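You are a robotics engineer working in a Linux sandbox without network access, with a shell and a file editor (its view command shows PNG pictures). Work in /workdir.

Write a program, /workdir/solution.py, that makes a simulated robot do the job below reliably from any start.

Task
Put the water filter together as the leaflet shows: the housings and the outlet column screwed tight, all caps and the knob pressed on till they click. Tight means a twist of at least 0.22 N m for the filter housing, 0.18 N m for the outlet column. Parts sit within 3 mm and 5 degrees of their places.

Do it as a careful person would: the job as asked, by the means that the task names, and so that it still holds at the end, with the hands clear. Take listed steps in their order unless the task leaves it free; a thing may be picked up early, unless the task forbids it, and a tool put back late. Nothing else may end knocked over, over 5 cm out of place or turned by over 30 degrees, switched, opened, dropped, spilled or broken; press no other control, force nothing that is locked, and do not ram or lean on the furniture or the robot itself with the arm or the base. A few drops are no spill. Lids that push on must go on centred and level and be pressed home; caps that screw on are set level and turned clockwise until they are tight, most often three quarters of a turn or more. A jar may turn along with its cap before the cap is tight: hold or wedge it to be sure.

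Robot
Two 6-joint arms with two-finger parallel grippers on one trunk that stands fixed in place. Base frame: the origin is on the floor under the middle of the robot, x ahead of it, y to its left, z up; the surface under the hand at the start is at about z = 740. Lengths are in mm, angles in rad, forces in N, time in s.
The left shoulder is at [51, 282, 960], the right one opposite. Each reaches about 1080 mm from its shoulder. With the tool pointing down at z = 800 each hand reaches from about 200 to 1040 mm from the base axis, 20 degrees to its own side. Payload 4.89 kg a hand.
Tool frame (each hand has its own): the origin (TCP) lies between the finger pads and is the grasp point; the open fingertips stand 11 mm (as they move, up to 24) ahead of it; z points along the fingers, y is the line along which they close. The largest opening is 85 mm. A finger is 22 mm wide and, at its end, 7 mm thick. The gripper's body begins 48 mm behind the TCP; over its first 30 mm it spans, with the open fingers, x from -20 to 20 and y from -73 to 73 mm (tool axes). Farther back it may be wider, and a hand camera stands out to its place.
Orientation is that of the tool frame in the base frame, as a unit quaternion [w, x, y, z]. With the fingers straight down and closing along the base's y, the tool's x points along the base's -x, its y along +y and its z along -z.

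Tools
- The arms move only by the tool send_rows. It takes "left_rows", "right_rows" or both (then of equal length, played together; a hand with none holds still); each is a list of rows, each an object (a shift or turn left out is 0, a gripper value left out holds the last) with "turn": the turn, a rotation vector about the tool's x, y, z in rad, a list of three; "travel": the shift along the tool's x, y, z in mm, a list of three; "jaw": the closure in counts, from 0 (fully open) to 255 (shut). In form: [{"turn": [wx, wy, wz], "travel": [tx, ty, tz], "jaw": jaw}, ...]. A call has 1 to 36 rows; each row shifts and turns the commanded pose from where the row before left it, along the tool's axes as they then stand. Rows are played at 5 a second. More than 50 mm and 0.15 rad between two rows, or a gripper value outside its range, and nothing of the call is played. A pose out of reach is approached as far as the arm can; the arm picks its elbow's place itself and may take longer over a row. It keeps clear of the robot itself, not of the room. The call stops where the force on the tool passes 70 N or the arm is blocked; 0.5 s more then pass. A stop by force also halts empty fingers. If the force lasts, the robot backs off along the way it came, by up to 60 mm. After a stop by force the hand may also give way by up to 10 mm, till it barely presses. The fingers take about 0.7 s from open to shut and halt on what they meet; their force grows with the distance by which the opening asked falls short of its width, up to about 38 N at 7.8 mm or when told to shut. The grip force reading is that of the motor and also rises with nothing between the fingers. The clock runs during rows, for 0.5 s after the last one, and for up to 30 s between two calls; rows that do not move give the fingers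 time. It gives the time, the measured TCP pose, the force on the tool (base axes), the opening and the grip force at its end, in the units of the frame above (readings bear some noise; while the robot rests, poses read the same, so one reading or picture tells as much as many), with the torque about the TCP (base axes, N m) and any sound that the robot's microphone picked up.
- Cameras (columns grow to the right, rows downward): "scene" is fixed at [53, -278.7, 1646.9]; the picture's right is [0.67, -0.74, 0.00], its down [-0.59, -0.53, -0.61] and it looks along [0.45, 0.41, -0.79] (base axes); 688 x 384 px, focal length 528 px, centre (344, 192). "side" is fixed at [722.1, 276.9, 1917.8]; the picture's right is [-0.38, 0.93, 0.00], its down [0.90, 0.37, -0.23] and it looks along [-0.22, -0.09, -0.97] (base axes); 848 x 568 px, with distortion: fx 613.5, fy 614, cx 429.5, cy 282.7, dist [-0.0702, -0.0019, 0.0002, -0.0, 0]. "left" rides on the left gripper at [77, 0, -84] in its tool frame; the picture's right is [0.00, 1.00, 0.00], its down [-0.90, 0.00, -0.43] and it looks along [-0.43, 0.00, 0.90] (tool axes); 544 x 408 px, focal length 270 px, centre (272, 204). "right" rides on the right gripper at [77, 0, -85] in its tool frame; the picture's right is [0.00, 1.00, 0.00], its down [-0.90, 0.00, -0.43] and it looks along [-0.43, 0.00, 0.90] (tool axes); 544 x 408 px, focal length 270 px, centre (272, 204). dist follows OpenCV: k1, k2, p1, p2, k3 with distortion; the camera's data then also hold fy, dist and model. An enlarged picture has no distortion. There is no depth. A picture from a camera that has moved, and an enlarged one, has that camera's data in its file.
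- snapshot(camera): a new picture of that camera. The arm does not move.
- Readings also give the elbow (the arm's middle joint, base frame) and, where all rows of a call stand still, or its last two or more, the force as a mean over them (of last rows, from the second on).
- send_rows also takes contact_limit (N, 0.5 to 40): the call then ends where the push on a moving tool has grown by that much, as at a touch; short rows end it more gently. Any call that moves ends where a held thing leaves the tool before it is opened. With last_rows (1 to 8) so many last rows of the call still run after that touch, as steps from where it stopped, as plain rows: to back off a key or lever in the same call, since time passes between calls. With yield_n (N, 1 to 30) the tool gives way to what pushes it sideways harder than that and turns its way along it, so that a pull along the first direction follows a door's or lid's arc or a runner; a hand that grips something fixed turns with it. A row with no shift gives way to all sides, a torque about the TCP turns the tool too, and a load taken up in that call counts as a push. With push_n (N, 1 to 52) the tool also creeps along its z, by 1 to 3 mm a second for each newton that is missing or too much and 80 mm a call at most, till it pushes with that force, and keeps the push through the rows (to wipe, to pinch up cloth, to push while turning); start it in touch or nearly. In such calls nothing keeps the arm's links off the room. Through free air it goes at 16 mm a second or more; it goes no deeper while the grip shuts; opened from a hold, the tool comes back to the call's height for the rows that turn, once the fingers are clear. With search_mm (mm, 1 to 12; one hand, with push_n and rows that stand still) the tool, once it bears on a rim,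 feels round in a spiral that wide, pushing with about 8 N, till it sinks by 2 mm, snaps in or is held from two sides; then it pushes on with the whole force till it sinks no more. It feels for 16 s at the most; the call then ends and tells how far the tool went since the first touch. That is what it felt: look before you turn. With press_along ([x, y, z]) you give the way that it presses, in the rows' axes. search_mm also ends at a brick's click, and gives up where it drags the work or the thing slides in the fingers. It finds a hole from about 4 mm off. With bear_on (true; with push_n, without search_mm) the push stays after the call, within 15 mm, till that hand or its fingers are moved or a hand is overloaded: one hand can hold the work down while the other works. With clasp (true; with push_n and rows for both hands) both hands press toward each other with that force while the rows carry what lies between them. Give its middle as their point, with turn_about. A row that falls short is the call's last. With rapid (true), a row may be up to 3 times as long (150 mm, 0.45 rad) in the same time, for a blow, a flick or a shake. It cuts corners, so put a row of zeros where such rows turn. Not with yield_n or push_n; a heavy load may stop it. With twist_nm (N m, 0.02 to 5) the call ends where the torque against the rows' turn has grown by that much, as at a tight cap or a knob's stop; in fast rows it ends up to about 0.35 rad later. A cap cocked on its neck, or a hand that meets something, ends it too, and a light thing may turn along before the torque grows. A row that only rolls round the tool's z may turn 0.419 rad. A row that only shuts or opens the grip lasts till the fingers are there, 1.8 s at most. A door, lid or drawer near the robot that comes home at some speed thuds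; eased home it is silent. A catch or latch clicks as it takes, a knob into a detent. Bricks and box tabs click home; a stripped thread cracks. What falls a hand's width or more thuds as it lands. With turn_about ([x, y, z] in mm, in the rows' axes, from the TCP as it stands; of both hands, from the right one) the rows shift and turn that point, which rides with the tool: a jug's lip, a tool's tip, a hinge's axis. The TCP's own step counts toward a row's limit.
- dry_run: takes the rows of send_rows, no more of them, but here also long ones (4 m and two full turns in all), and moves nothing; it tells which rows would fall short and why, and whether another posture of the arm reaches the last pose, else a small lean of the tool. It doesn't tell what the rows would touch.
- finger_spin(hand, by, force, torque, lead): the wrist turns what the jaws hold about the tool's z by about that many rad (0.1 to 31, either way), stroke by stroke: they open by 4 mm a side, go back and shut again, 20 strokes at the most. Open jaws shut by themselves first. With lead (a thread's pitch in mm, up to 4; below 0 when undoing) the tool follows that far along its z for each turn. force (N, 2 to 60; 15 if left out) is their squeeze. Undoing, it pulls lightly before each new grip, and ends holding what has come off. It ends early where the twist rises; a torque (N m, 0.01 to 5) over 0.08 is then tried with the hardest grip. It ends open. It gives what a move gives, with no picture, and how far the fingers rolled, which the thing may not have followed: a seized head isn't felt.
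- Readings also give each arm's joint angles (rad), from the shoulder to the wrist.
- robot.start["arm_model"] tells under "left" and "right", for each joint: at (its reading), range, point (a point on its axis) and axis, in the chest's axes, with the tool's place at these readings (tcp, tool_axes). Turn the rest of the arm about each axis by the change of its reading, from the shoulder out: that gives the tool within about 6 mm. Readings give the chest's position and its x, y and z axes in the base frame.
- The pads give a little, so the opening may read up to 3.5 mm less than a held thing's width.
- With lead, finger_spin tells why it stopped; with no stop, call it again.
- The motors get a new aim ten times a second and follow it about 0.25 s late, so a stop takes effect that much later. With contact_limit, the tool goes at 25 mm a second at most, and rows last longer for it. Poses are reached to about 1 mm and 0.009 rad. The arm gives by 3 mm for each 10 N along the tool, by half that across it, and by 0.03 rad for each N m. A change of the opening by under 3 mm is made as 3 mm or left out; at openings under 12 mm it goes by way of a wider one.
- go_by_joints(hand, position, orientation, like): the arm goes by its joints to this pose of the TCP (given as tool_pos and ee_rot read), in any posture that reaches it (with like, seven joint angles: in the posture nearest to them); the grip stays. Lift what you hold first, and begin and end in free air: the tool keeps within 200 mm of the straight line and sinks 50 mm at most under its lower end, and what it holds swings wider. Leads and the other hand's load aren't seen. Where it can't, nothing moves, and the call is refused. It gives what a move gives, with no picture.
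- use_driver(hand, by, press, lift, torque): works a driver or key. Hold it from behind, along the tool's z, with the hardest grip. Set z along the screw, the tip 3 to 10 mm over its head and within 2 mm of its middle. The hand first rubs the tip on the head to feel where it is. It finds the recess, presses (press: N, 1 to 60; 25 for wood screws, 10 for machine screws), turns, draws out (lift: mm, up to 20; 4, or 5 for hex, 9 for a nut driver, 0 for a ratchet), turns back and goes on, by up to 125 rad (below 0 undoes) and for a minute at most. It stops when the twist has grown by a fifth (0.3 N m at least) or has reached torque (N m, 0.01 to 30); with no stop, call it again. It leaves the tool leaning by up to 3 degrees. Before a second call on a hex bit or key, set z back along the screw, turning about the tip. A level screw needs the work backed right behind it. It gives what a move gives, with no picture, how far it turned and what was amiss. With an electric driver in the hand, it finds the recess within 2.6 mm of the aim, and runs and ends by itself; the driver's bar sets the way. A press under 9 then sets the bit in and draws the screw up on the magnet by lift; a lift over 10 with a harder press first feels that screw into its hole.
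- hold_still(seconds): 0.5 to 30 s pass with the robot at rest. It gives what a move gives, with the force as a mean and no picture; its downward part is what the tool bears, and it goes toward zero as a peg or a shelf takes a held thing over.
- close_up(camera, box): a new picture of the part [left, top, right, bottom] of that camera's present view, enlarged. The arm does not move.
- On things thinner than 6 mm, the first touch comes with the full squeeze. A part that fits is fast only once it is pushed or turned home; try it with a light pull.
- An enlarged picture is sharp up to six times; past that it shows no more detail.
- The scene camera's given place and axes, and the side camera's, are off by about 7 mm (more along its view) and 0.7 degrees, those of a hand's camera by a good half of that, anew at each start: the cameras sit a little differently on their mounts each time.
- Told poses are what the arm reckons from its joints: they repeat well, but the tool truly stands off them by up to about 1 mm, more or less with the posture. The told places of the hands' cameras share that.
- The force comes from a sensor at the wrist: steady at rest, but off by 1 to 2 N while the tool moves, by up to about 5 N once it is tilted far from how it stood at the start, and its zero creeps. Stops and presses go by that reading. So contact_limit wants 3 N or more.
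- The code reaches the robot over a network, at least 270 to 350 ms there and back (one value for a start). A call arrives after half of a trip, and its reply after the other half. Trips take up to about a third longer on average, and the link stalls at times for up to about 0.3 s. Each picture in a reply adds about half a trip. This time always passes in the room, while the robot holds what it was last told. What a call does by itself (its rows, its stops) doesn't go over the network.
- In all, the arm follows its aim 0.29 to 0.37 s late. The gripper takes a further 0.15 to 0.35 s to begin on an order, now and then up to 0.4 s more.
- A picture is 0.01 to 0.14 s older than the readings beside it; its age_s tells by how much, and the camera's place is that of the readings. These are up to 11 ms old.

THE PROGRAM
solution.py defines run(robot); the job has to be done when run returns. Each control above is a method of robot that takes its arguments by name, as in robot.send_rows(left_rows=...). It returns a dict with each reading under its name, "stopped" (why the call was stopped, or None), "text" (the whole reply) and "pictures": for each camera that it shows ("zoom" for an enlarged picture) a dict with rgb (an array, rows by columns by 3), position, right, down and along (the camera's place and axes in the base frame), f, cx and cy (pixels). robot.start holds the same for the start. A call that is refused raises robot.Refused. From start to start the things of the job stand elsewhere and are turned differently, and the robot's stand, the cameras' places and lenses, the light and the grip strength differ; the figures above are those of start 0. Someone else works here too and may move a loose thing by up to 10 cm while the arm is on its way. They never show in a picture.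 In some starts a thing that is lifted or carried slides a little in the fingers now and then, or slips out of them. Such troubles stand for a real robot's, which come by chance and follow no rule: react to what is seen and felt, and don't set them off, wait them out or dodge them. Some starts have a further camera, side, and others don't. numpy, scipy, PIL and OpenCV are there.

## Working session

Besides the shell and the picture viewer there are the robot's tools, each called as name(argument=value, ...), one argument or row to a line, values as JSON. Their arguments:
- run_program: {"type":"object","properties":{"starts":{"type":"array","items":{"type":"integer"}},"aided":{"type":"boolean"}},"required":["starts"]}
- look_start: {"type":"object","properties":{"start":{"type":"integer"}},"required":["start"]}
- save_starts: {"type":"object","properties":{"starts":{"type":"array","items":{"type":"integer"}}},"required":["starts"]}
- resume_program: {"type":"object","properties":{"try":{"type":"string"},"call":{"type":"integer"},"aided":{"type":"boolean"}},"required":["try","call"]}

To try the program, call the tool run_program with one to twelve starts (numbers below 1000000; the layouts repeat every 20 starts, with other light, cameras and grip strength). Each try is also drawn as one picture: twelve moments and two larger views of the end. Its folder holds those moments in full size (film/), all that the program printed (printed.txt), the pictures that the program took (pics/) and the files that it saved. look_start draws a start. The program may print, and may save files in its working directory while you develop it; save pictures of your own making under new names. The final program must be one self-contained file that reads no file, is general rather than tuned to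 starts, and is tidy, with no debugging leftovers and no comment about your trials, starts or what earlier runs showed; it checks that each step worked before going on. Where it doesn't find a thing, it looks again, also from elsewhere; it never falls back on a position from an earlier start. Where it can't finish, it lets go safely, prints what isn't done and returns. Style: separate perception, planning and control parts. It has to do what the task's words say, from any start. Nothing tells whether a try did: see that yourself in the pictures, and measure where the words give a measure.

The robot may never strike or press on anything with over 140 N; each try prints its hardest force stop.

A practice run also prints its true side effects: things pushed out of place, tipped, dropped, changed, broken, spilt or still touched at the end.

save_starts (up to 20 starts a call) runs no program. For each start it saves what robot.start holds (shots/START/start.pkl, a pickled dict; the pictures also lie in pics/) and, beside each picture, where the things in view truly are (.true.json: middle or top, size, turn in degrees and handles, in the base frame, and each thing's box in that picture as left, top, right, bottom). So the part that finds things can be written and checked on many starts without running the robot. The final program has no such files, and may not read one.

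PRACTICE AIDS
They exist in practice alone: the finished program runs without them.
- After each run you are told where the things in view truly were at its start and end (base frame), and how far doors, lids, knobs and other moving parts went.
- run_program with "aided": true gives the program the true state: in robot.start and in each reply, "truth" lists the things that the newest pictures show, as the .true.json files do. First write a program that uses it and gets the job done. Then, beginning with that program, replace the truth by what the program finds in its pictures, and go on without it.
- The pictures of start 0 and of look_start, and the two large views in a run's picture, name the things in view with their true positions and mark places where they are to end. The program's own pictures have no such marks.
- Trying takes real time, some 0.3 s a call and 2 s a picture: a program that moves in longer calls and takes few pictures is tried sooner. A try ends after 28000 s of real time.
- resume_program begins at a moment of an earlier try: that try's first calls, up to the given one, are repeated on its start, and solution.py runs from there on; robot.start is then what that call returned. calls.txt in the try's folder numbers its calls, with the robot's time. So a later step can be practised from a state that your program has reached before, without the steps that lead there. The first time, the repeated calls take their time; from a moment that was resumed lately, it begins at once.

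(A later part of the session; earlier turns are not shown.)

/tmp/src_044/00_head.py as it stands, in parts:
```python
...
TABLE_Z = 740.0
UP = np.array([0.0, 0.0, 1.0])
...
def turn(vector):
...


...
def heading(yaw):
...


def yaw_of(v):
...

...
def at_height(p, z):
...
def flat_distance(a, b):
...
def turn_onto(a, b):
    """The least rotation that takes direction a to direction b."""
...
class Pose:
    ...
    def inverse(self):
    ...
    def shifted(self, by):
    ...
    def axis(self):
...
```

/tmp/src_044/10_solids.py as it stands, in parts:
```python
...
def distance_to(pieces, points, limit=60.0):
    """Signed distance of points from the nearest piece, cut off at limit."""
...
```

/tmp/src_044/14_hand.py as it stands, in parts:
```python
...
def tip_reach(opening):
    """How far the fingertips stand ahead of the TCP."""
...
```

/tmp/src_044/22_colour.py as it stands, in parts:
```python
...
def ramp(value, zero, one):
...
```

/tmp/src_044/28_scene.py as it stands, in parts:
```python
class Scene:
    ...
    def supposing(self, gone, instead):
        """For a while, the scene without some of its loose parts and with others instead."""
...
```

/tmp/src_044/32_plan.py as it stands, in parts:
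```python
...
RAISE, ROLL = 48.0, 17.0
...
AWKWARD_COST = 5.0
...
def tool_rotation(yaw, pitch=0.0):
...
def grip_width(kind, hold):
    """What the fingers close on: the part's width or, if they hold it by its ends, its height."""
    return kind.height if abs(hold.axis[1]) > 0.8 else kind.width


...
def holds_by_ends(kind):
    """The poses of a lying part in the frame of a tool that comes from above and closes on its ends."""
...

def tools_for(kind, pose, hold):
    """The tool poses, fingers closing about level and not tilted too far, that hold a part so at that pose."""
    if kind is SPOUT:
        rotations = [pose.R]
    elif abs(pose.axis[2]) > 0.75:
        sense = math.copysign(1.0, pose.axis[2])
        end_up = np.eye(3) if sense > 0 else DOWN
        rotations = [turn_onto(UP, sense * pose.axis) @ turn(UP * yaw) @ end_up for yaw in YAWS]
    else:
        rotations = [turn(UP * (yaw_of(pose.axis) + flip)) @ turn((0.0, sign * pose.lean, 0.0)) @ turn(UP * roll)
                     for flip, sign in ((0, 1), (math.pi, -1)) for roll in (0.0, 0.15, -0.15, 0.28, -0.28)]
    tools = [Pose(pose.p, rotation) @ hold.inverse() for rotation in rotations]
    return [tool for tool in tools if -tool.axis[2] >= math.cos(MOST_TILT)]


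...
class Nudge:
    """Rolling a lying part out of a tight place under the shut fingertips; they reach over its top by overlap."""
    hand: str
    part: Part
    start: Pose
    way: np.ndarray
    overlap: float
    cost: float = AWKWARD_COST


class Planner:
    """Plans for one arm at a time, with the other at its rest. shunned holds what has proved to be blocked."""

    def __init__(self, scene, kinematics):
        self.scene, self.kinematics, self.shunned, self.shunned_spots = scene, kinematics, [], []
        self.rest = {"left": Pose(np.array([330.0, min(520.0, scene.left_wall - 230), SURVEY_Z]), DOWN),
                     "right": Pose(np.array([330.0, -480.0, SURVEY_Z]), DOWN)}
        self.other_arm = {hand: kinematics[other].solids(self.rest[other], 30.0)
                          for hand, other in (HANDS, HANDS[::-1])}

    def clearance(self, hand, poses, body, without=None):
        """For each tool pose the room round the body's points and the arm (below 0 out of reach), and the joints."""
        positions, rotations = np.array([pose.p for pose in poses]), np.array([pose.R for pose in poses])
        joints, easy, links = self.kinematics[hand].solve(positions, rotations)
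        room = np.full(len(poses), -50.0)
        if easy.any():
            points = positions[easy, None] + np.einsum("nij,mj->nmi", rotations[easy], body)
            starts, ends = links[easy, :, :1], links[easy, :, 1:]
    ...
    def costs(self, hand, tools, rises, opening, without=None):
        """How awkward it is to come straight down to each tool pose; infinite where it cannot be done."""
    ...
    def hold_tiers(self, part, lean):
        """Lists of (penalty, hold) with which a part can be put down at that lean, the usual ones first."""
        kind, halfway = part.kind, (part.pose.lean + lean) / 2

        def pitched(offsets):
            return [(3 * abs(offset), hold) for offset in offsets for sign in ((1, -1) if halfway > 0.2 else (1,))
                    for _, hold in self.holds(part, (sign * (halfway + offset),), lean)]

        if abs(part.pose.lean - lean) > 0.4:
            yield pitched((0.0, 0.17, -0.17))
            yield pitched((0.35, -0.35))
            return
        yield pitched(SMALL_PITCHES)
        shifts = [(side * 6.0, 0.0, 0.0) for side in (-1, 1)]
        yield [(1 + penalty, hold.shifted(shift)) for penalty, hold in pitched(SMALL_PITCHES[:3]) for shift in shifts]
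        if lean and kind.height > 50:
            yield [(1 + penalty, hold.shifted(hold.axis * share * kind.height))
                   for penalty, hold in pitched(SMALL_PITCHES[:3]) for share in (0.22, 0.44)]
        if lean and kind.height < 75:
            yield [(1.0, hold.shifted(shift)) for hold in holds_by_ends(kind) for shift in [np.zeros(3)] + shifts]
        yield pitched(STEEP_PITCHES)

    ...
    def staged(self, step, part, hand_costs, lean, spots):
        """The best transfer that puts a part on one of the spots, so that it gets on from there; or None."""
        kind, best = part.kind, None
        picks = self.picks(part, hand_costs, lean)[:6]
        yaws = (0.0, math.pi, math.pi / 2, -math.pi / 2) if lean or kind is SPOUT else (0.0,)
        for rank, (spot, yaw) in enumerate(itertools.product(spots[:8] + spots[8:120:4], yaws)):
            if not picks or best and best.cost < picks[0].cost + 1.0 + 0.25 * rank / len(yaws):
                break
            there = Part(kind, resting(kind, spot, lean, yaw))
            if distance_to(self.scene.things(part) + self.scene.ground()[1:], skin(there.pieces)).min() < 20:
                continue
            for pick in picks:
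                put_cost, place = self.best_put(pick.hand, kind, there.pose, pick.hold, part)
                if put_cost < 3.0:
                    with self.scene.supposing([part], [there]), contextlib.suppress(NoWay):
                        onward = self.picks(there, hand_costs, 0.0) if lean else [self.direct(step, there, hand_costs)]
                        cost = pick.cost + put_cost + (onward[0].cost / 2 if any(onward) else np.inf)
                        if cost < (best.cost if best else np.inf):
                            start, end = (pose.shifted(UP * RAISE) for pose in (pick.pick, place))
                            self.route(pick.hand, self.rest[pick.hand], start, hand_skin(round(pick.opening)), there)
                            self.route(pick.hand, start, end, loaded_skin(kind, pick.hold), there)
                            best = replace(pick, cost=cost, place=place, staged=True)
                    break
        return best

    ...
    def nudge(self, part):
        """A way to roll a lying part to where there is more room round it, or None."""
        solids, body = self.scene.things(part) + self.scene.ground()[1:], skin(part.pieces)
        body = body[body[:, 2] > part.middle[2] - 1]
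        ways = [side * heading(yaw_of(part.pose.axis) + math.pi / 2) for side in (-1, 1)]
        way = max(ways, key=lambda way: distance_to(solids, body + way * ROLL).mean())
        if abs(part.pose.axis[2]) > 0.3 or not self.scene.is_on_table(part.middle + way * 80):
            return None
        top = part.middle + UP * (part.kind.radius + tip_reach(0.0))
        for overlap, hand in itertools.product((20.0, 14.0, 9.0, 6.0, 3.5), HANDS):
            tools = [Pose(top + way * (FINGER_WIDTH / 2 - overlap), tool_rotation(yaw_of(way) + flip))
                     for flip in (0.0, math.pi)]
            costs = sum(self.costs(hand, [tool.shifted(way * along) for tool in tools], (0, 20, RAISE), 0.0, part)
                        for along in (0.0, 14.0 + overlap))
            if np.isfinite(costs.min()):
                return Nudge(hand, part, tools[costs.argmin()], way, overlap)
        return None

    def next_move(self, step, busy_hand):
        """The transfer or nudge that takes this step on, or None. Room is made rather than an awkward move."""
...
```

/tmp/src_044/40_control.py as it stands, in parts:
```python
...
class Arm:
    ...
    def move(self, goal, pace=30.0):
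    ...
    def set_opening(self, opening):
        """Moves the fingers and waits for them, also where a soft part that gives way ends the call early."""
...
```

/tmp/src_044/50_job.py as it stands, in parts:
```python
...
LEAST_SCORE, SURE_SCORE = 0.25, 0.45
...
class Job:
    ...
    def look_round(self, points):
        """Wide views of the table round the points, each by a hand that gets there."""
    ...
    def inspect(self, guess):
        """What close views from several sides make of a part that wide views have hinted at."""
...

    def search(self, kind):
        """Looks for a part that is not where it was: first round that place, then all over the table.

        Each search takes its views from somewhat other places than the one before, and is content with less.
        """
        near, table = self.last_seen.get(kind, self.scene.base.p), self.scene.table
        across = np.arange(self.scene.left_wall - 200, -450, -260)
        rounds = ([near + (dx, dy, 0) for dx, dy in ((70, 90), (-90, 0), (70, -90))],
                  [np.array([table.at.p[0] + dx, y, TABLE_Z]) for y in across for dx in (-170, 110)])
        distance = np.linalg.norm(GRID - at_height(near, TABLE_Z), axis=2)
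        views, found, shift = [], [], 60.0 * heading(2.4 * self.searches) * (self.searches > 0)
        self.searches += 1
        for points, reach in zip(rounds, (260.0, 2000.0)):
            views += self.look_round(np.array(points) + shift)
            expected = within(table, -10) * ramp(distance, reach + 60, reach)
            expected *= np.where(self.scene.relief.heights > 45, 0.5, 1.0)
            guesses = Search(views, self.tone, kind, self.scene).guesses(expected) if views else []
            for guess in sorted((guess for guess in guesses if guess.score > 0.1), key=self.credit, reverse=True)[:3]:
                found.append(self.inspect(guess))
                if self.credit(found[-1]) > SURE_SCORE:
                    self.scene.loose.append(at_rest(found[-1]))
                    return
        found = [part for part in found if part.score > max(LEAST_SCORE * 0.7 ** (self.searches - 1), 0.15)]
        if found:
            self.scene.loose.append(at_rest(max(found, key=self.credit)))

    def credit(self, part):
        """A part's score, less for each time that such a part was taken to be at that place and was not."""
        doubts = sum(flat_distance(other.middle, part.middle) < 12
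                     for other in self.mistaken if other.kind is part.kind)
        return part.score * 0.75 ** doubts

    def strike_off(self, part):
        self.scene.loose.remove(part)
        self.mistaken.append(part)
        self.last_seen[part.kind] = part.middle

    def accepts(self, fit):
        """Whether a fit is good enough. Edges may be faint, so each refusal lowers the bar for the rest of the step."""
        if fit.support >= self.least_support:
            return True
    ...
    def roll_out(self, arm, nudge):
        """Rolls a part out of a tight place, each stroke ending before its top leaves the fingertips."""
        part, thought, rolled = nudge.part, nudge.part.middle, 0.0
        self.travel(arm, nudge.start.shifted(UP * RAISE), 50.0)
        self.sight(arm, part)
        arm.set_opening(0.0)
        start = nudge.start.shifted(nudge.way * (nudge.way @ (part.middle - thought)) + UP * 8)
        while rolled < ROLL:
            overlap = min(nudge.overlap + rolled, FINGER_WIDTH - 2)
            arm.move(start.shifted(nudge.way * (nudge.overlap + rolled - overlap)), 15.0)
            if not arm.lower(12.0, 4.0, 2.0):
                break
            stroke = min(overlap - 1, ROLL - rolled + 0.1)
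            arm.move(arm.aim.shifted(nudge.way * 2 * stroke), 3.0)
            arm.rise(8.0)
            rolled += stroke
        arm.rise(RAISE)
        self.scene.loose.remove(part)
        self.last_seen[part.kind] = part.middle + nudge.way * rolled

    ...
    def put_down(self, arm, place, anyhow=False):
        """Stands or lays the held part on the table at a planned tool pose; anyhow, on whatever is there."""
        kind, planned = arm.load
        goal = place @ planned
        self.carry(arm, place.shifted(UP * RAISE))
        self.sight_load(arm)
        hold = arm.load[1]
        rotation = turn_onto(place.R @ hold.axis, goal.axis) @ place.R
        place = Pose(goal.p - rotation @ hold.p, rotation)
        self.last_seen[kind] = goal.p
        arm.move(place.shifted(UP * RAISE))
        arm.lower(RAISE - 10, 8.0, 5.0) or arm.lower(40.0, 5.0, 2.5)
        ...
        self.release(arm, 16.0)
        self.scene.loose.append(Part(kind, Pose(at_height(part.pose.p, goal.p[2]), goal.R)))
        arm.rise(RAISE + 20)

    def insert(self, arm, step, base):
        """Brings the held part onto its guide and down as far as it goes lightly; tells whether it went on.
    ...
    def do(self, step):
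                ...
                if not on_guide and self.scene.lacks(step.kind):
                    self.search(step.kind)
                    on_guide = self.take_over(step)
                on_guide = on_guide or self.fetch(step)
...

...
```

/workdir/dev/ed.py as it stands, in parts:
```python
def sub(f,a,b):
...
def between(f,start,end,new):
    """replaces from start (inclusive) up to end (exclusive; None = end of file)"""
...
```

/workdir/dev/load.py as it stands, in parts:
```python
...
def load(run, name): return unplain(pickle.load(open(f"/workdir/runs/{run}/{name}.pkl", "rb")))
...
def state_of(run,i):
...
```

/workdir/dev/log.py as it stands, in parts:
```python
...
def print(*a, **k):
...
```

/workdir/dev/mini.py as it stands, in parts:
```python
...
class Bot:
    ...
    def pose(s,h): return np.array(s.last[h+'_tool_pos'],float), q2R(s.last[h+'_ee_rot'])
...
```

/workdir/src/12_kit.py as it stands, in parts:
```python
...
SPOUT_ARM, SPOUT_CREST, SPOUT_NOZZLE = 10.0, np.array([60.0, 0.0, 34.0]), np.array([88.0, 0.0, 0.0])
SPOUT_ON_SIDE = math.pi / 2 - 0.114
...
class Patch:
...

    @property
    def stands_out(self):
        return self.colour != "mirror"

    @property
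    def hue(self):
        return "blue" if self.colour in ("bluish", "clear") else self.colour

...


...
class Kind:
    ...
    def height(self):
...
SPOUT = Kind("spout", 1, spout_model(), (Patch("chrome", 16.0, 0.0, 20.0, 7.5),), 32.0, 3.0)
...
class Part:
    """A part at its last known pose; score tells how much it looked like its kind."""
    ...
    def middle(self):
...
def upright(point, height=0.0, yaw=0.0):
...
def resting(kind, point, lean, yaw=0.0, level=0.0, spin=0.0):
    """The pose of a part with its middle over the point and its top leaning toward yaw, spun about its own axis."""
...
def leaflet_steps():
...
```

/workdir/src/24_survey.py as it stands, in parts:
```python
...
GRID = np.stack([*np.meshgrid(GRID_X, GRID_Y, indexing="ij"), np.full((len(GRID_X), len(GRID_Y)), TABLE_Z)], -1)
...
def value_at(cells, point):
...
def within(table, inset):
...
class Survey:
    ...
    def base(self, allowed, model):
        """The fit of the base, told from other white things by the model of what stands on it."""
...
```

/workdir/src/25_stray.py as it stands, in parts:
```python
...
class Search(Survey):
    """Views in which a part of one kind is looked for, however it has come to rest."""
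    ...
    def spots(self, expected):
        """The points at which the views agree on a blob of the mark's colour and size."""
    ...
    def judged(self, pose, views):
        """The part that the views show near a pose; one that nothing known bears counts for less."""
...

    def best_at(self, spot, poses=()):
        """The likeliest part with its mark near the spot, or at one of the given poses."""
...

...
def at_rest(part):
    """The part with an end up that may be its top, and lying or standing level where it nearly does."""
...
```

View /workdir/pics/m.png

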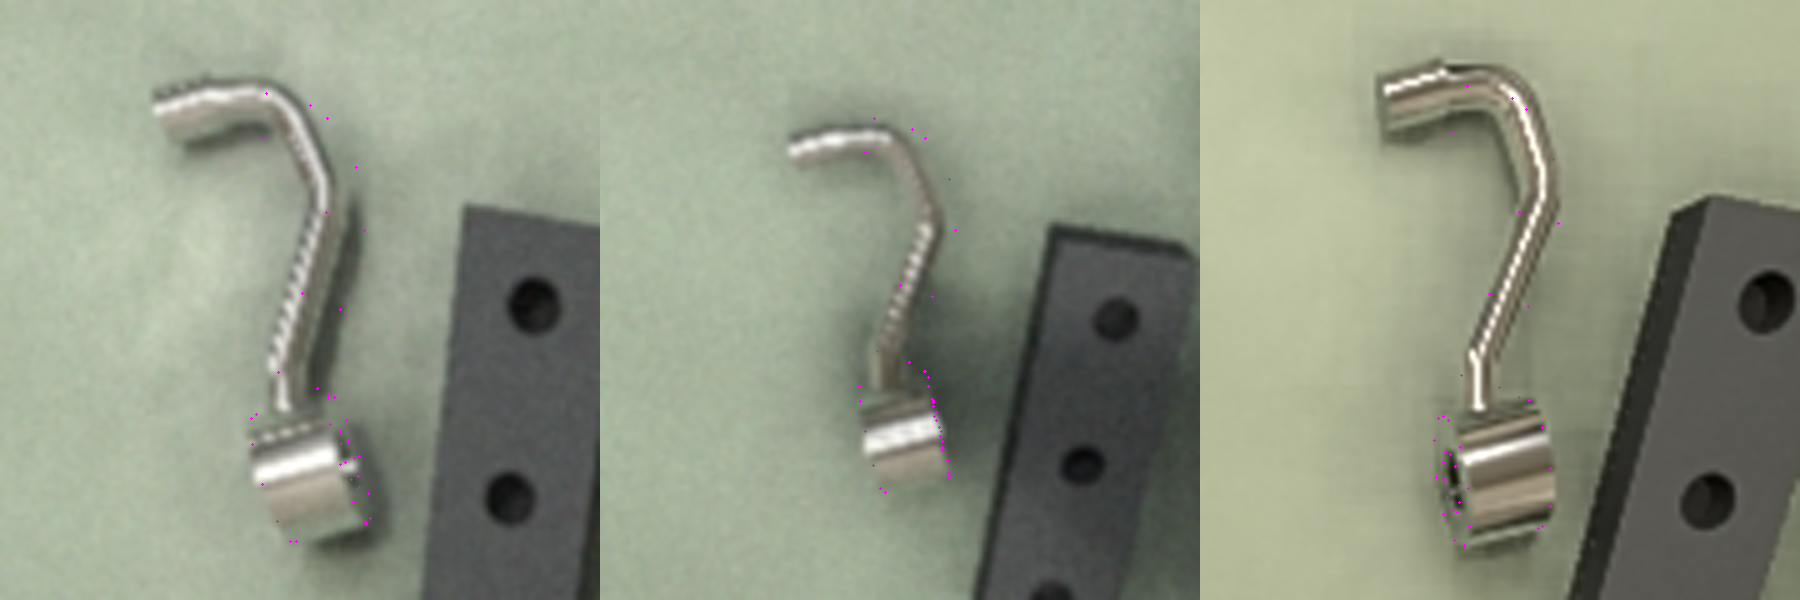

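```bash
cd /workdir && cat > /tmp/e2.py <<'E'
exec(open('/workdir/dev/ed.py').read())
sub('src/32_plan.py','''    """What the fingers close on: the part's width or, if they hold it by its ends, its height."""
''','''    """What the fingers close on: the part's width, the spout's nozzle or, if they hold it by its ends, its height."""
    if kind is SPOUT and abs(hold.R[1, 0]) > 0.8:
        return SPOUT_ARM + 2
''')
sub('src/32_plan.py','''def tools_for(kind, pose, hold):''','''def holds_by_nozzle(pose):
    """The poses of a spout on its side in the frame of a tool that takes its nozzle, leaning half way to upright."""
    above = heading(yaw_of(pose.R[2]))
    for slant, gap, flip in itertools.product((0.8, 0.65, 0.95), (1.5, 3.0), (0.0, math.pi)):
        back = above * math.sin(slant) + UP * math.cos(slant)
        tips = SPOUT_NOZZLE + above * (11 * math.cos(slant) + gap - 6) + UP * (11 * math.sin(slant) - 1)
        rotation = turn_onto(UP, back) @ tool_rotation(yaw_of(above) + flip)
        yield 3 * abs(slant - 0.8) + 0.3 * gap, Pose(tips + back * tip_reach(SPOUT_ARM), rotation).inverse()


def tools_for(kind, pose, hold):''')
sub('src/32_plan.py','''        if abs(part.pose.lean - lean) > 0.4:
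            yield pitched((0.0, 0.17, -0.17))''','''        if kind is SPOUT and part.pose.lean > 1.0:
            yield [] if lean else list(holds_by_nozzle(part.pose))
            return
        if abs(part.pose.lean - lean) > 0.4:
            yield pitched((0.0, 0.17, -0.17))''')
sub('src/32_plan.py','''    """Plans for one arm at a time, with the other at its rest. shunned holds what has proved to be blocked."""

    def __init__(self, scene, kinematics):
        self.scene, self.kinematics, self.shunned, self.shunned_spots = scene, kinematics, [], []
''','''    """Plans for one arm at a time, with the other at its rest.

    shunned holds what has proved to be blocked, nudged from where and which way parts have been rolled.
    """

    def __init__(self, scene, kinematics):
        self.scene, self.kinematics = scene, kinematics
        self.shunned, self.shunned_spots, self.nudged = [], [], []
''')
sub('src/32_plan.py','''    overlap: float
    cost: float = AWKWARD_COST
''','''    overlap: float
    cost: float
''')
sub('src/32_plan.py','''        """A way to roll a lying part to where there is more room round it, or None."""''','''        """A way to roll a lying part to where there is more room round it, or None. What has not moved it costs more."""''')
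sub('src/32_plan.py','''        way = max(ways, key=lambda way: distance_to(solids, body + way * ROLL).mean())
''','''        futile = [way for place, way in self.nudged if flat_distance(place, part.middle) < 5]
        way = max(ways, key=lambda way: distance_to(solids, body + way * ROLL).mean() - 100 * sum(futile, UP) @ way)
''')
sub('src/32_plan.py','return Nudge(hand, part, tools[costs.argmin()], way, overlap)','return Nudge(hand, part, tools[costs.argmin()], way, overlap, AWKWARD_COST * (1 + len(futile)))')
sub('src/50_job.py','''        arm.set_opening(0.0)
        start = nudge.start''','''        self.planner.nudged.append((part.middle, nudge.way))
        arm.set_opening(0.0)
        start = nudge.start''')
sub('src/50_job.py','''        self.scene.loose.append(Part(kind, Pose(at_height(part.pose.p, goal.p[2]), goal.R)))
''','''        self.scene.loose.append(Part(kind, Pose(at_height(part.pose.p, goal.p[2]), goal.R)))
        if kind is SPOUT:
            arm.move(arm.aim.shifted(-20 * arm.aim.axis), 10.0)
''')
between('src/50_job.py','    def search(self, kind):','    def credit(self, part):','''    def search(self, kind):
        """A part that is not where it was, or None. It is looked for first round that place, then all over the table.

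        Each search takes its views from somewhat other places than the one before, and is content with less.
        """
        near, table = self.last_seen.get(kind, self.scene.base.p), self.scene.table
        across = np.arange(self.scene.left_wall - 200, -450, -260)
        rounds = ([near + (dx, dy, 0) for dx, dy in ((70, 90), (-90, 0), (70, -90))],
                  [np.array([table.at.p[0] + dx, y, TABLE_Z]) for y in across for dx in (-170, 110)])
        distance = np.linalg.norm(GRID - at_height(near, TABLE_Z), axis=2)
        views, found, shift = [], [], 60.0 * heading(2.4 * self.searches) * (self.searches > 0)
        for points, reach in zip(rounds, (260.0, 2000.0)):
            views += self.look_round(np.array(points) + shift)
            expected = within(table, -10) * ramp(distance, reach + 60, reach)
            expected *= np.where(self.scene.relief.heights > 45, 0.5, 1.0)
            guesses = Search(views, self.tone, kind, self.scene).guesses(expected) if views else []
            for guess in sorted((guess for guess in guesses if guess.score > 0.1), key=self.credit, reverse=True)[:3]:
                found.append(self.inspect(guess))
                if self.credit(found[-1]) > SURE_SCORE:
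                    return at_rest(found[-1])
        found = [part for part in found if part.score > max(LEAST_SCORE * 0.7 ** self.searches, 0.15)]
        return at_rest(max(found, key=self.credit)) if found else None

    def find_again(self, kind):
        """Looks for a missing part and, if that is not the first time, also checks the parts round it."""
        if part := self.search(kind):
            self.scene.loose.append(part)
            if self.searches:
                self.check_round(part)
        self.searches += 1

    def check_round(self, fallen):
        """Finds anew the parts near a fallen one that are not seen in their places: it may have knocked them aside."""
        near = [part for part in self.scene.loose
                if part is not fallen and distance_to(part.pieces, fallen.middle[None])[0] < 90]
        views = self.look_round([fallen.middle + (0, dy, 0) for dy in (70, -70)]) if near else []
        gone = []
        for part in near if views else ():
            with self.scene.supposing([part], []):
                gone += [part] * (not Search(views, self.tone, part.kind, self.scene).bears_out(part))
        for part in gone:
            self.scene.loose.remove(part)
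        for part in gone:
            self.last_seen[part.kind] = part.middle
            self.scene.loose.append(self.search(part.kind) or part)

''')
sub('src/50_job.py','''                    self.search(step.kind)
''','''                    self.find_again(step.kind)
''')
sub('src/25_stray.py','''    def best_at(self, spot, poses=()):''','''    def bears_out(self, part):
        """Whether the views show the part at its pose."""
        seen = self.judged(part.pose, self.views)
        return seen.score > 0.25 and flat_distance(seen.middle, part.middle) < 5

    def best_at(self, spot, poses=()):''')
E
python3 /tmp/e2.py && python3 dev/resume.py 043_start101 18; awk 'length>120' src/*.py; cat > /tmp/s3.py <<'E'
exec(open('/workdir/dev/load.py').read())
sc,pl,d=state_of('043_start101',18); sc.loose=[p for p in sc.loose if p.kind is not SPOUT]
step=leaflet_steps()[18]
for yaw in np.arange(0,6.28,0.785):
  for side in (-1,1):
    p=Part(SPOUT,resting(SPOUT,(500,-190),math.pi/2,yaw,0,side*SPOUT_ON_SIDE))
    with sc.supposing([], [p]):
        t=time.time(); m=pl.next_move(step,'left')
        print(round(yaw,2),side,type(m).__name__,m and (m.hand,m.part.kind.name,round(m.cost,1),getattr(m,'opening',0)),'%.1fs'%(time.time()-t))
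p=Part(SPOUT,resting(SPOUT,(563,-80),math.pi/2,math.atan2(0.95,-0.24),0,SPOUT_ON_SIDE)); print(p.pose.R[:,0])
with sc.supposing([], [p]): m=pl.next_move(step,'left'); print(m)
E
python3 /tmp/s3.py
```

```text
2868 solution.py
call 481
        """A way to roll a lying part to where there is more room round it, or None. What has not moved it costs more."""
0.0 -1 Nudge ('left', 'spout', 5.0, 0) 0.1s
0.0 1 Transfer ('left', 'spout', np.float64(2.1), 32.0) 1.0s
0.78 -1 Nudge ('left', 'spout', 5.0, 0) 0.4s
0.78 1 Transfer ('left', 'spout', np.float64(2.8), 32.0) 0.9s
1.57 -1 Transfer ('right', 'spout', np.float64(3.0), 32.0) 1.1s
1.57 1 Transfer ('left', 'spout', np.float64(3.8), 32.0) 0.7s
2.36 -1 Transfer ('left', 'spout', np.float64(1.6), 32.0) 0.4s
2.36 1 Nudge ('left', 'spout', 5.0, 0) 0.3s
3.14 -1 Transfer ('left', 'spout', np.float64(1.7), 32.0) 0.5s
3.14 1 Nudge ('left', 'spout', 5.0, 0) 0.3s
3.92 -1 Transfer ('left', 'spout', np.float64(3.6), 32.0) 0.9s
3.92 1 Nudge ('left', 'spout', 5.0, 0) 0.4s
4.71 -1 NoneType None 0.8s
4.71 1 NoneType None 0.6s
5.5 -1 Nudge ('left', 'spout', 5.0, 0) 0.2s
5.5 1 Transfer ('right', 'spout', np.float64(4.0), 21.0) 2.0s
[-0.96 -0.24 -0.11]
Transfer(hand='left', part=Part(kind=Kind(name='spout', count=1, model=[Round(outline=((16.0, 0.0), (16.0, 20.0)), bore=7.5, rims=((16.0, 0.0), (16.0, 20.0), (7.5, 0.0), (7.5, 20.0)), at=Pose(p=array([0., 0., 0.]), R=array([[1., 0., 0.],
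       [0., 1., 0.],
       [0., 0., 1.]])), sides=True, squash=1.0, clear=False), Round(outline=((5.0, 0.0), (5.0, 6.18465843842649)), bore=0.0, rims=(), at=Pose(p=array([16.,  0., 10.]), R=array([[ 0.24,  0.  ,  0.97],
       [ 0.  ,  1.  ,  0.  ],
       [-0.97,  0.  ,  0.24]])), sides=False, squash=1.0, clear=False), Round(outline=((5.0, 0.0), (5.0, 41.76421913552317)), bore=0.0, rims=(), at=Pose(p=array([22. ,  0. , 11.5]), R=array([[ 0.53,  0.  ,  0.85],
       [ 0.  ,  1.  ,  0.  ],
       [-0.85,  0.  ,  0.53]])), sides=True, squash=1.0, clear=False), Round(outline=((5.0, 0.0), (5.0, 9.5524865872714)), bore=0.0, rims=(), at=Pose(p=array([57.5,  0. , 33.5]), R=array([[ 0.1 ,  0.  ,  0.99],
       [ 0.  ,  1.  ,  0.  ],
       [-0.99,  0.  ,  0.1 ]])), sides=False, squash=1.0, clear=False), Round(outline=((5.0, 0.0), (5.0, 14.705441169852742)), bore=0.0, rims=(), at=Pose(p=array([67. ,  0. , 34.5]), R=array([[-0.31, -0.  ,  0.95],
       [ 0.  ,  1.  ,  0.  ],
       [-0.95,  0.  , -0.31]])), sides=True, squash=1.0, clear=False), Round(outline=((5.0, 0.0), (5.0, 12.529964086141668)), bore=0.0, rims=(), at=Pose(p=array([81.,  0., 30.]), R=array([[-0.88, -0.  ,  0.48],
       [ 0.  ,  1.  ,  0.  ],
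       [-0.48,  0.  , -0.88]])), sides=True, squash=1.0, clear=False), Round(outline=((5.0, 0.0), (5.0, 7.0710678118654755)), bore=0.0, rims=(), at=Pose(p=array([87.,  0., 19.]), R=array([[-0.99, -0.  ,  0.14],
       [ 0.  ,  1.  ,  0.  ],
       [-0.14,  0.  , -0.99]])), sides=False, squash=1.0, clear=False), Round(outline=((6.0, 0.0), (6.0, 12.0)), bore=0.0, rims=(), at=Pose(p=array([88.,  0., 12.]), R=array([[-1.,  0.,  0.],
       [ 0.,  1.,  0.],
       [-0.,  0., -1.]])), sides=False, squash=1.0, clear=False)], patches=(Patch(colour='chrome', radius=16.0, low=0.0, high=20.0, bore=7.5),), width=32.0, tips=3.0, aside=0.0, squash=0.0, rest=0.0, holder=(), socket=0.0), pose=Pose(p=array([565.45, -89.7 , 756.  ]), R=array([[-0.96, -0.11, -0.24],
       [-0.24, -0.03,  0.97],
       [-0.11,  0.99,  0.  ]])), score=1.0), hold=Pose(p=array([-9.71, 87.43, 24.12]), R=array([[ 0.08, -0.69,  0.72],
       [-0.99, -0.11,  0.  ],
       [ 0.08, -0.71, -0.7 ]])), pick=Pose(p=array([474.86, -88.06, 766.54]), R=array([[-0.18,  0.97,  0.17],
       [ 0.7 ,  0.24, -0.68],
       [-0.7 , -0.  , -0.72]])), opening=32.0, cost=np.float64(1.9316252830261382), place=Pose(p=array([449.59,  -9.34, 763.77]), R=array([[ 0.69,  0.11,  0.71],
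       [ 0.08, -0.99,  0.08],
       [ 0.72,  0.  , -0.7 ]])), staged=True)
```

```bash
cd /workdir && cat > /tmp/e3.py <<'E'
exec(open('/workdir/dev/ed.py').read())
sub('src/32_plan.py','''        """A way to roll a lying part to where there is more room round it, or None. What has not moved it costs more."""''','''        """A way to roll a lying part to where there is more room round it, or None; dearer after futile ones."""''')
sub('src/12_kit.py','''    @property
    def level(self):''','''    @property
    def spin(self):
        """How far a lying part is turned about its own axis."""
        return yaw_of(self.pose.R[2] * (-1, 1, 1))

    @property
    def level(self):''')
sub('src/32_plan.py','''def holds_by_nozzle(pose):
    """The poses of a spout on its side in the frame of a tool that takes its nozzle, leaning half way to upright."""
    above = heading(yaw_of(pose.R[2]))
''','''def holds_by_nozzle(spout):
    """Penalties and poses of a spout on its side in the frame of a tool that takes its nozzle, leaning half way."""
    above = heading(math.pi - spout.spin)
''')
sub('src/32_plan.py','''            yield [] if lean else list(holds_by_nozzle(part.pose))
''','''            by_hub = [(0.0, hold @ Pose(np.zeros(3), turn(UP * part.spin))) for hold in holds_by_ends(kind)]
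            yield by_hub if lean else list(holds_by_nozzle(part))
''')
sub('src/32_plan.py','''        for rank, (spot, yaw) in enumerate(itertools.product(spots[:8]''','''        spin = part.spin if lean and kind is SPOUT else 0.0
        for rank, (spot, yaw) in enumerate(itertools.product(spots[:8]''')
sub('src/32_plan.py','there = Part(kind, resting(kind, spot, lean, yaw))','there = Part(kind, resting(kind, spot, lean, yaw, 0.0, spin))')
E
python3 /tmp/e3.py && sed -i 's/; print(m)$//; s/getattr(m,.opening.,0))/getattr(m,"opening",0), isinstance(m,Transfer) and round((m.place@m.hold).lean,2))/' /tmp/s3.py && python3 /tmp/s3.py; python3 dev/resume.py 043_start101 18
```

```text
0.0 -1 Nudge ('left', 'spout', 5.0, 0, False) 0.2s
0.0 1 Transfer ('left', 'spout', np.float64(2.1), 32.0, 0.0) 1.0s
0.78 -1 Nudge ('left', 'spout', 5.0, 0, False) 0.4s
0.78 1 Transfer ('left', 'spout', np.float64(2.8), 32.0, 0.0) 0.9s
1.57 -1 Transfer ('right', 'spout', np.float64(3.0), 32.0, 0.0) 1.1s
1.57 1 Transfer ('left', 'spout', np.float64(3.8), 32.0, 0.0) 0.7s
2.36 -1 Transfer ('left', 'spout', np.float64(1.6), 32.0, 0.0) 0.4s
2.36 1 Nudge ('left', 'spout', 5.0, 0, False) 0.3s
3.14 -1 Transfer ('left', 'spout', np.float64(1.7), 32.0, 0.0) 0.4s
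3.14 1 Nudge ('left', 'spout', 5.0, 0, False) 0.3s
3.92 -1 Transfer ('left', 'spout', np.float64(3.6), 32.0, 0.0) 0.9s
3.92 1 Nudge ('left', 'spout', 5.0, 0, False) 0.4s
4.71 -1 NoneType None 1.0s
4.71 1 NoneType None 0.8s
5.5 -1 Nudge ('left', 'spout', 5.0, 0, False) 0.2s
5.5 1 Transfer ('right', 'spout', np.float64(4.0), 21.0, 0.0) 2.1s
[-0.96 -0.24 -0.11]
2875 solution.py
call 481
```

```bash
cd /workdir && cat > /tmp/s4.py <<'E'
exec(open('/workdir/dev/load.py').read())
sc,pl,d=state_of('043_start101',18); sc.loose=[p for p in sc.loose if p.kind is not SPOUT]
step=leaflet_steps()[18]
for xy in ((500,-190),(480,-110),(400,450),(560,420)):
  print(xy,'relief',max(value_at(sc.relief.heights,np.array([xy[0]+a,xy[1]+b,740.])) for a in range(-40,41,5) for b in range(-40,41,5)))
  out=[]
  for yaw in np.arange(0,6.28,0.785):
    for side in (-1,1):
      p=Part(SPOUT,resting(SPOUT,xy,math.pi/2,yaw,0,side*SPOUT_ON_SIDE))
      with sc.supposing([], [p]):
        m=pl.next_move(step,'left')
        out.append('-' if m is None else 'N' if isinstance(m,Nudge) else ('up' if (m.place@m.hold).lean<1 else 'lay')+'%.1f'%m.cost)
  print(out)
E
python3 /tmp/s4.py
```

```text
(500, -190) relief 0.0
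['N', 'up2.1', 'N', 'up2.8', 'up3.0', 'up3.8', 'up1.6', 'N', 'up1.7', 'N', 'up3.6', 'N', '-', '-', 'N', 'up4.0']
(480, -110) relief 0.0
['lay1.0', 'up1.3', 'up2.5', 'up3.5', 'lay1.0', 'up2.2', 'lay1.2', 'up3.1', 'up1.7', 'lay1.3', 'up2.0', 'lay1.2', 'lay1.1', 'lay1.2', 'lay1.3', 'lay1.5']
(400, 450) relief 0.0
['lay0.6', 'up1.6', 'up3.8', 'up2.5', 'up2.1', 'up1.6', 'up2.2', 'lay0.8', 'lay1.0', 'lay1.0', 'lay0.7', 'up1.5', 'up2.8', 'up1.9', 'up2.1', 'up1.7']
(560, 420) relief 0.0
['lay1.1', 'up1.5', 'lay0.9', 'up2.8', 'up2.9', 'up1.6', 'up1.5', 'lay1.4', 'up1.3', 'lay1.0', 'up1.3', 'lay0.8', 'up2.5', 'up4.0', 'lay1.6', 'lay1.1']
```

resume_program(
  try="043_start101",
  call=487,
)

```text
start 101: the program ran to its end; ended at 2713 s after 476 calls; force stops 0; side effects: none; picture: runs/045_start101/film.png
truly, at the start (base frame, mm): filter base middle [582.0, 200.0, 764.0], turned -86.0 degrees; housing seal middle [440.0, 261.0, 758.0], turned -103.0 degrees; riser pipe middle [526.0, -22.0, 798.0], turned -100.0 degrees; sediment cartridge middle [325.0, 415.0, 776.0], turned -108.0 degrees; housing seal middle [420.0, 175.0, 758.0], turned -103.0 degrees; riser pipe middle [571.0, -29.0, 798.0], turned -100.0 degrees; carbon cartridge middle [662.0, 630.0, 776.0], turned 62.0 degrees; housing seal middle [400.0, 90.0, 758.0], turned -103.0 degrees; riser pipe middle [615.0, -37.0, 798.0], turned -100.0 degrees; resin cartridge middle [471.0, 656.0, 776.0], turned -80.0 degrees; outlet washer middle [384.0, 24.0, 758.0], turned -103.0 degrees; filter spout middle [526.0, -95.0, 760.0], turned -86.0 degrees; retainer cap middle [648.0, -226.0, 748.0], turned 49.0 degrees; filter housing middle [539.0, 482.0, 769.0], turned 102.0 degrees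; retainer cap middle [764.0, -119.0, 748.0], turned 106.0 degrees; filter housing middle [422.0, 430.0, 769.0], turned 12.0 degrees
truly, at the end (base frame, mm): filter base middle [581.0, 200.0, 764.0], turned -86.0 degrees; housing seal middle [579.0, 214.0, 774.0], turned -108.0 degrees; riser pipe middle [585.0, 128.0, 824.0], turned -84.0 degrees; sediment cartridge middle [574.0, 299.0, 825.0], turned -137.0 degrees; housing seal middle [575.0, 300.0, 774.0], turned -88.0 degrees; riser pipe middle [575.0, 300.0, 824.0], turned -66.0 degrees; carbon cartridge middle [580.0, 214.0, 825.0], turned 92.0 degrees; housing seal middle [586.0, 128.0, 774.0], turned -89.0 degrees; riser pipe middle [580.0, 214.0, 824.0], turned -82.0 degrees; resin cartridge middle [585.0, 128.0, 825.0], turned -144.0 degrees; outlet washer middle [590.0, 55.0, 774.0], turned 30.0 degrees; filter spout middle [551.0, 53.0, 912.0], turned -87.0 degrees; retainer cap middle [580.0, 214.0, 870.0], turned 50.0 degrees; filter housing middle [574.0, 300.0, 834.0], turned -163.0 degrees; retainer cap middle [575.0, 300.0, 870.0], turned 136.0 degrees; filter housing middle [580.0, 214.0, 834.0], turned -171.0 degrees
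Trying again: the spout is out of reach.
Trying again: the spout is out of reach.
Trying again: the spout is out of reach.
Trying again: the spout is out of reach.
Trying again: something is in the way of the spout.
Trying again: the fingers met something on the way to the spout.
The filter is put together.
calls 957 clock 2712.8 real 4643
```

```bash
cd /workdir && grep -v "^c[0-9]* t[0-9]*       send_rows" runs/045_start101/log.txt | cut -c1-190 | grep -v inspect | head -90; grep -c . runs/045_start101/all.txt; awk '{print $1,$2,$4}' runs/045_start101/all.txt | awk 'NR%15==1' | tr '\n' ';'
```

```text
c481 t0 ==== STEP 18 spout real 2711 cpu 2 rss 231
c481 t0 spout 146.0 left  [565. -93. 767.] 33/0 52.0 -> [589.  55. 918.] 32/0 cost 0.9 real 2711
c483 t1346    sight v001 [564.34 -79.32 740.73] d [-0.9  13.68  0.01] dyaw 2.5 sup 0.36 scale 1.000
c483 t1346    take False 52.9
c483 t1346 NO MOVE
c483 t1346 PRINT Trying again: the spout is out of reach.
c490 t1363    guesses spout [564, -80, 756]/91:0.41 [688, 114, 751]/95:0.30 [698, -297, 742]/17:0.29 [679, 49, 749]/4:0.22
c528 t1467    guesses spout [698, -361, 756]/102:0.29 [697, -293, 767]/87:0.24 [685, 235, 751]/17:0.24 [694, -461, 750]/14:0.23
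c547 t1547 NO MOVE
c547 t1547 PRINT Trying again: the spout is out of reach.
c554 t1564    guesses spout [698, -529, 760]/87:0.31 [701, -462, 778]/127:0.25 [703, -423, 761]/104:0.24 [698, -361, 749]/98:0.24
c578 t1637    guesses knob [393, -152, 747]/170:0.59 [626, -45, 751]/137:0.28 [520, -25, 755]/1:0.24 [283, -96, 793]/142:0.05
c584 t1660 NO MOVE
c584 t1660 PRINT Trying again: the spout is out of reach.
c590 t1677    guesses spout [518, -387, 757]/81:0.40 [553, -387, 757]/79:0.39 [704, -279, 749]/105:0.35 [812, -215, 752]/15:0.32
c626 t1780    guesses spout [696, -521, 764]/87:0.33 [696, -451, 747]/5:0.23 [531, 362, 781]/110:0.20 [684, 162, 748]/10:0.20
c656 t1878    guesses knob [393, -151, 749]/159:0.56 [623, -44, 756]/100:0.27 [516, -35, 760]/105:0.27 [572, -34, 749]/102:0.15
c662 t1900 NO MOVE
c662 t1900 PRINT Trying again: the spout is out of reach.
c668 t1918    guesses spout [706, -290, 754]/45:0.35 [694, -518, 746]/5:0.25 [705, -610, 762]/158:0.23 [550, -394, 756]/91:0.22
c697 t1992    guesses spout [565, -80, 755]/89:0.43 [516, -20, 764]/37:0.16 [621, -42, 755]/134:0.16 [606, 366, 772]/122:0.15
c721 t2078 NUDGE spout left [572. -77. 796.] 17/0 [-0.96 -0.29  0.  ] 20.0
c724 t2106    sight v065 [565.15 -89.77 756.41] d [-1.21 -0.46  0.01] dyaw -0.1 sup 0.57 scale 1.001
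c737 t2130    guesses spout [562, -78, 754]/80:0.39 [686, 81, 749]/4:0.27 [619, -46, 756]/92:0.22 [591, -43, 755]/94:0.20
c773 t2237    guesses spout [562, -81, 757]/90:0.34 [686, 124, 755]/92:0.27 [685, 265, 748]/14:0.24 [552, 34, 777]/84:0.22
c797 t2327 spout 146.0 right STAGE [471. -84. 769.] 101/54 32.0 -> [ 662. -111.  765.] -87/-37 cost 2.1 real 3989
c799 t2333    sight v084 [554.85 -94.31 755.35] d [-7.43 -3.01 -0.19] dyaw -0.5 sup 0.37 scale 0.991
c799 t2333    take False 32.6
c799 t2333 spout 146.0 right STAGE [464. -86. 769.] 101/54 32.0 -> [ 662. -111.  765.] -87/-37 cost 2.1 real 3998
c801 t2336    sight v085 [554.94 -93.21 755.26] d [ 0.1   1.1  -0.09] dyaw -0.2 sup 0.40 scale 0.996
c806 t2345    take True 10.0
c809 t2356    held  v086 d [ 0.16 -1.68 -7.78] turn [ 0.3   3.58 -0.99] sup 0.62 scale 0.992
c813 t2364 PRINT Trying again: something is in the way of the spout.
c814 t2364    held  v087 d [ 0.32 -1.96 -7.52] turn [ 0.3   3.29 -0.85] sup 0.62 scale 0.990
c815 t2364    held  v088 d [-1.25 -1.74 -4.06] turn [ 1.43 -0.16 -0.67] sup 0.61 scale 1.001
c817 t2368    held  v089 d [ 9.9  -2.01 -7.14] turn [ 0.17 19.58  0.18] sup 0.60 scale 0.989
c822 t2377    held  v090 d [-1.79 -1.86 -3.89] turn [ 1.47 -0.2  -1.09] sup 0.54 scale 1.000
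c824 t2383    held  v091 d [-1.49 -2.23 -4.2 ] turn [ 1.34 -0.58 -0.52] sup 0.60 scale 0.993
c830 t2394 spout 146.0 right STAGE [ 486. -193.  763.] 29/54 52.0 -> [462. -45. 763.] 119/54 cost 3.8 real 4107
c833 t2409    sight v092 [ 475.08 -197.03  740.57] d [4.13 4.09 0.57] dyaw -0.1 sup 0.94 scale 1.026
c836 t2416 PRINT Trying again: the fingers met something on the way to the spout.
c842 t2426    guesses spout [473, -197, 753]/5:0.44 [588, -45, 760]/103:0.24 [520, -30, 756]/87:0.22 [549, -41, 763]/100:0.20
c878 t2528    guesses spout [474, -197, 754]/1:0.48 [721, 473, 746]/8:0.34 [850, 472, 754]/98:0.22 [628, 38, 775]/116:0.20
c888 t2568 spout 146.0 right STAGE [ 463. -189.  765.] -34/-46 52.0 -> [423. -89. 765.] -29/-46 cost 4.0 real 4371
c891 t2586    sight v105 [ 472.13 -193.73  740.24] d [-2.17  3.1   0.24] dyaw 0.4 sup 0.74 scale 1.004
c896 t2595    take True 31.8
c898 t2597    held  v106 d [-0.96  0.4  -1.2 ] turn [-0.31  0.24 -0.12] sup 0.95 scale 0.997
c904 t2608 spout 146.0 right  [434. -94. 766.] -29/0 52.0 -> [589.  55. 918.] 155/0 cost 0.7 real 4426
c906 t2610    sight v107 [437.18 -96.1  740.67] d [ 3.45 -2.23  0.71] dyaw -0.4 sup 0.77 scale 1.026
c910 t2619    take True 31.8
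c912 t2625    held  v108 d [ 0.42  0.86 -1.08] turn [-0.14 -0.4  -1.27] sup 0.77 scale 1.017
c913 t2625    guide v109 d [ 2.51 -1.67  0.98] alone [ 0.03 -0.    0.56] sup 0.69 scale 1.026
c922 t2642    insert True foot 153.9 rest 152.0
c926 t2647    seated v110 d [-0.22  0.3   2.04] turn [ 0.67 -2.18 -2.32] sup 0.72 scale 1.011
c933 t2664 ==== STEP 19 knob real 4536 cpu 312 rss 563
c933 t2664 knob 146.0 right  [ 393. -152.  767.] 15/0 50.0 -> [592.  54. 940.] 30/0 cost 0.6 real 4536
c935 t2669    sight v111 [ 391.36 -151.71  740.18] d [-1.66  0.11  0.18] dyaw -0.0 sup 0.53 scale 1.007
c939 t2677    take True 29.6
c941 t2682    held  v112 d [-0.06  0.67 -1.41] turn [0.23 0.59 0.  ] sup 0.56 scale 1.009
c942 t2682    guide v113 d [-3.47  0.79  0.97] alone [-0.19 -0.04  0.62] sup 0.54 scale 1.024
c950 t2695    insert True foot 174.9 rest 176.0
c956 t2709    press 0.4 0.0 draw 0.0 snap
c956 t2709 PRINT The filter is put together.
290
c482 t1345.7 2713;c509 t1433.7 2828;c537 t1512.4 2937;c565 t1614.1 3053;c593 t1697.9 3163;c622 t1775.0 3259;c649 t1867.8 3383;c679 t1957.5 3505;c705 t2034.9 3607;c729 t2116.5 3718;c755 t2201.0 3825;c783 t2286.3 3940;c807 t2354.0 4030;c828 t2390.6 4098;c850 t2464.6 4206;c879 t2547.7 4334;c901 t2603.2 4419;c919 t2634.9 4463;c936 t2670.5 4544;c953 t2702.5 4625;
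```

```bash
cd /workdir && grep inspect runs/045_start101/log.txt | cut -c1-120 | head -50
```

```text
c497 t1397    inspect v002 3 [564, -80, 756]/90:0.44 rest [564, -80, 756]/90:0.44
c503 t1414    inspect v005 3 [692, 111, 747]/60:0.21 rest [692, 111, 747]/60:0.21
c510 t1434    inspect v008 3 [702, -290, 749]/102:0.35 rest [702, -290, 749]/102:0.35
c534 t1502    inspect v011 3 [702, -360, 754]/101:0.18 rest [702, -360, 754]/101:0.18
c540 t1520    inspect v014 3 [708, -284, 744]/78:0.40 rest [708, -284, 744]/78:0.40
c547 t1547    inspect v017 3 [696, 225, 747]/84:0.23 rest [696, 225, 747]/84:0.23
c560 t1594    inspect v020 3 [703, -525, 759]/87:0.15 rest [703, -525, 759]/87:0.15
c566 t1614    inspect v023 3 [707, -415, 758]/113:0.65 rest [707, -415, 758]/113:0.65
c584 t1660    inspect v026 3 [393, -152, 747]/179:0.70 rest [393, -152, 747]/0:0.70
c596 t1705    inspect v029 3 [537, -400, 768]/77:0.09 rest [537, -400, 768]/77:0.09
c602 t1726    inspect v032 3 [539, -401, 767]/162:0.10 rest [539, -401, 767]/162:0.10
c608 t1745    inspect v035 3 [811, -213, 754]/10:0.04 rest [811, -213, 754]/10:0.04
c632 t1814    inspect v038 3 [695, -522, 765]/97:0.15 rest [695, -522, 765]/97:0.15
c638 t1834    inspect v041 3 [701, -451, 746]/5:0.17 rest [701, -451, 746]/5:0.17
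c645 t1856    inspect v044 3 [533, 363, 781]/107:0.13 rest [533, 363, 781]/107:0.13
c662 t1900    inspect v047 3 [393, -152, 749]/0:0.67 rest [393, -152, 750]/0:0.67
c674 t1945    inspect v050 3 [708, -505, 746]/54:0.26 rest [708, -505, 746]/54:0.26
c680 t1958    inspect v053 3 [691, -631, 748]/63:0.12 rest [691, -631, 748]/63:0.12
c704 t2027    inspect v056 3 [563, -80, 756]/91:0.47 rest [563, -80, 756]/91:0.47
c710 t2047    inspect v059 3 [520, -31, 751]/96:0.10 rest [520, -31, 751]/96:0.10
c716 t2064    inspect v062 3 [623, -43, 754]/170:0.08 rest [623, -43, 754]/170:0.08
c744 t2163    inspect v066 3 [560, -79, 753]/82:0.35 rest [560, -79, 753]/82:0.35
c750 t2182    inspect v069 3 [691, 79, 753]/6:0.20 rest [691, 79, 753]/6:0.20
c756 t2201    inspect v072 3 [619, -46, 754]/91:0.13 rest [619, -46, 754]/91:0.13
c780 t2274    inspect v075 3 [691, 111, 748]/88:0.20 rest [691, 111, 748]/88:0.20
c786 t2294    inspect v078 3 [560, -82, 755]/91:0.39 rest [560, -82, 755]/91:0.39
c792 t2313    inspect v081 3 [691, 254, 745]/102:0.24 rest [691, 254, 745]/102:0.24
c848 t2453    inspect v093 3 [474, -197, 750]/1:0.58 rest [474, -197, 750]/0:0.58
c855 t2477    inspect v096 3 [587, -47, 763]/102:0.09 rest [587, -47, 763]/102:0.09
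c861 t2495    inspect v099 3 [518, -30, 752]/87:0.15 rest [518, -30, 752]/87:0.15
c884 t2560    inspect v102 3 [474, -197, 749]/1:0.61 rest [474, -197, 750]/0:0.61
```

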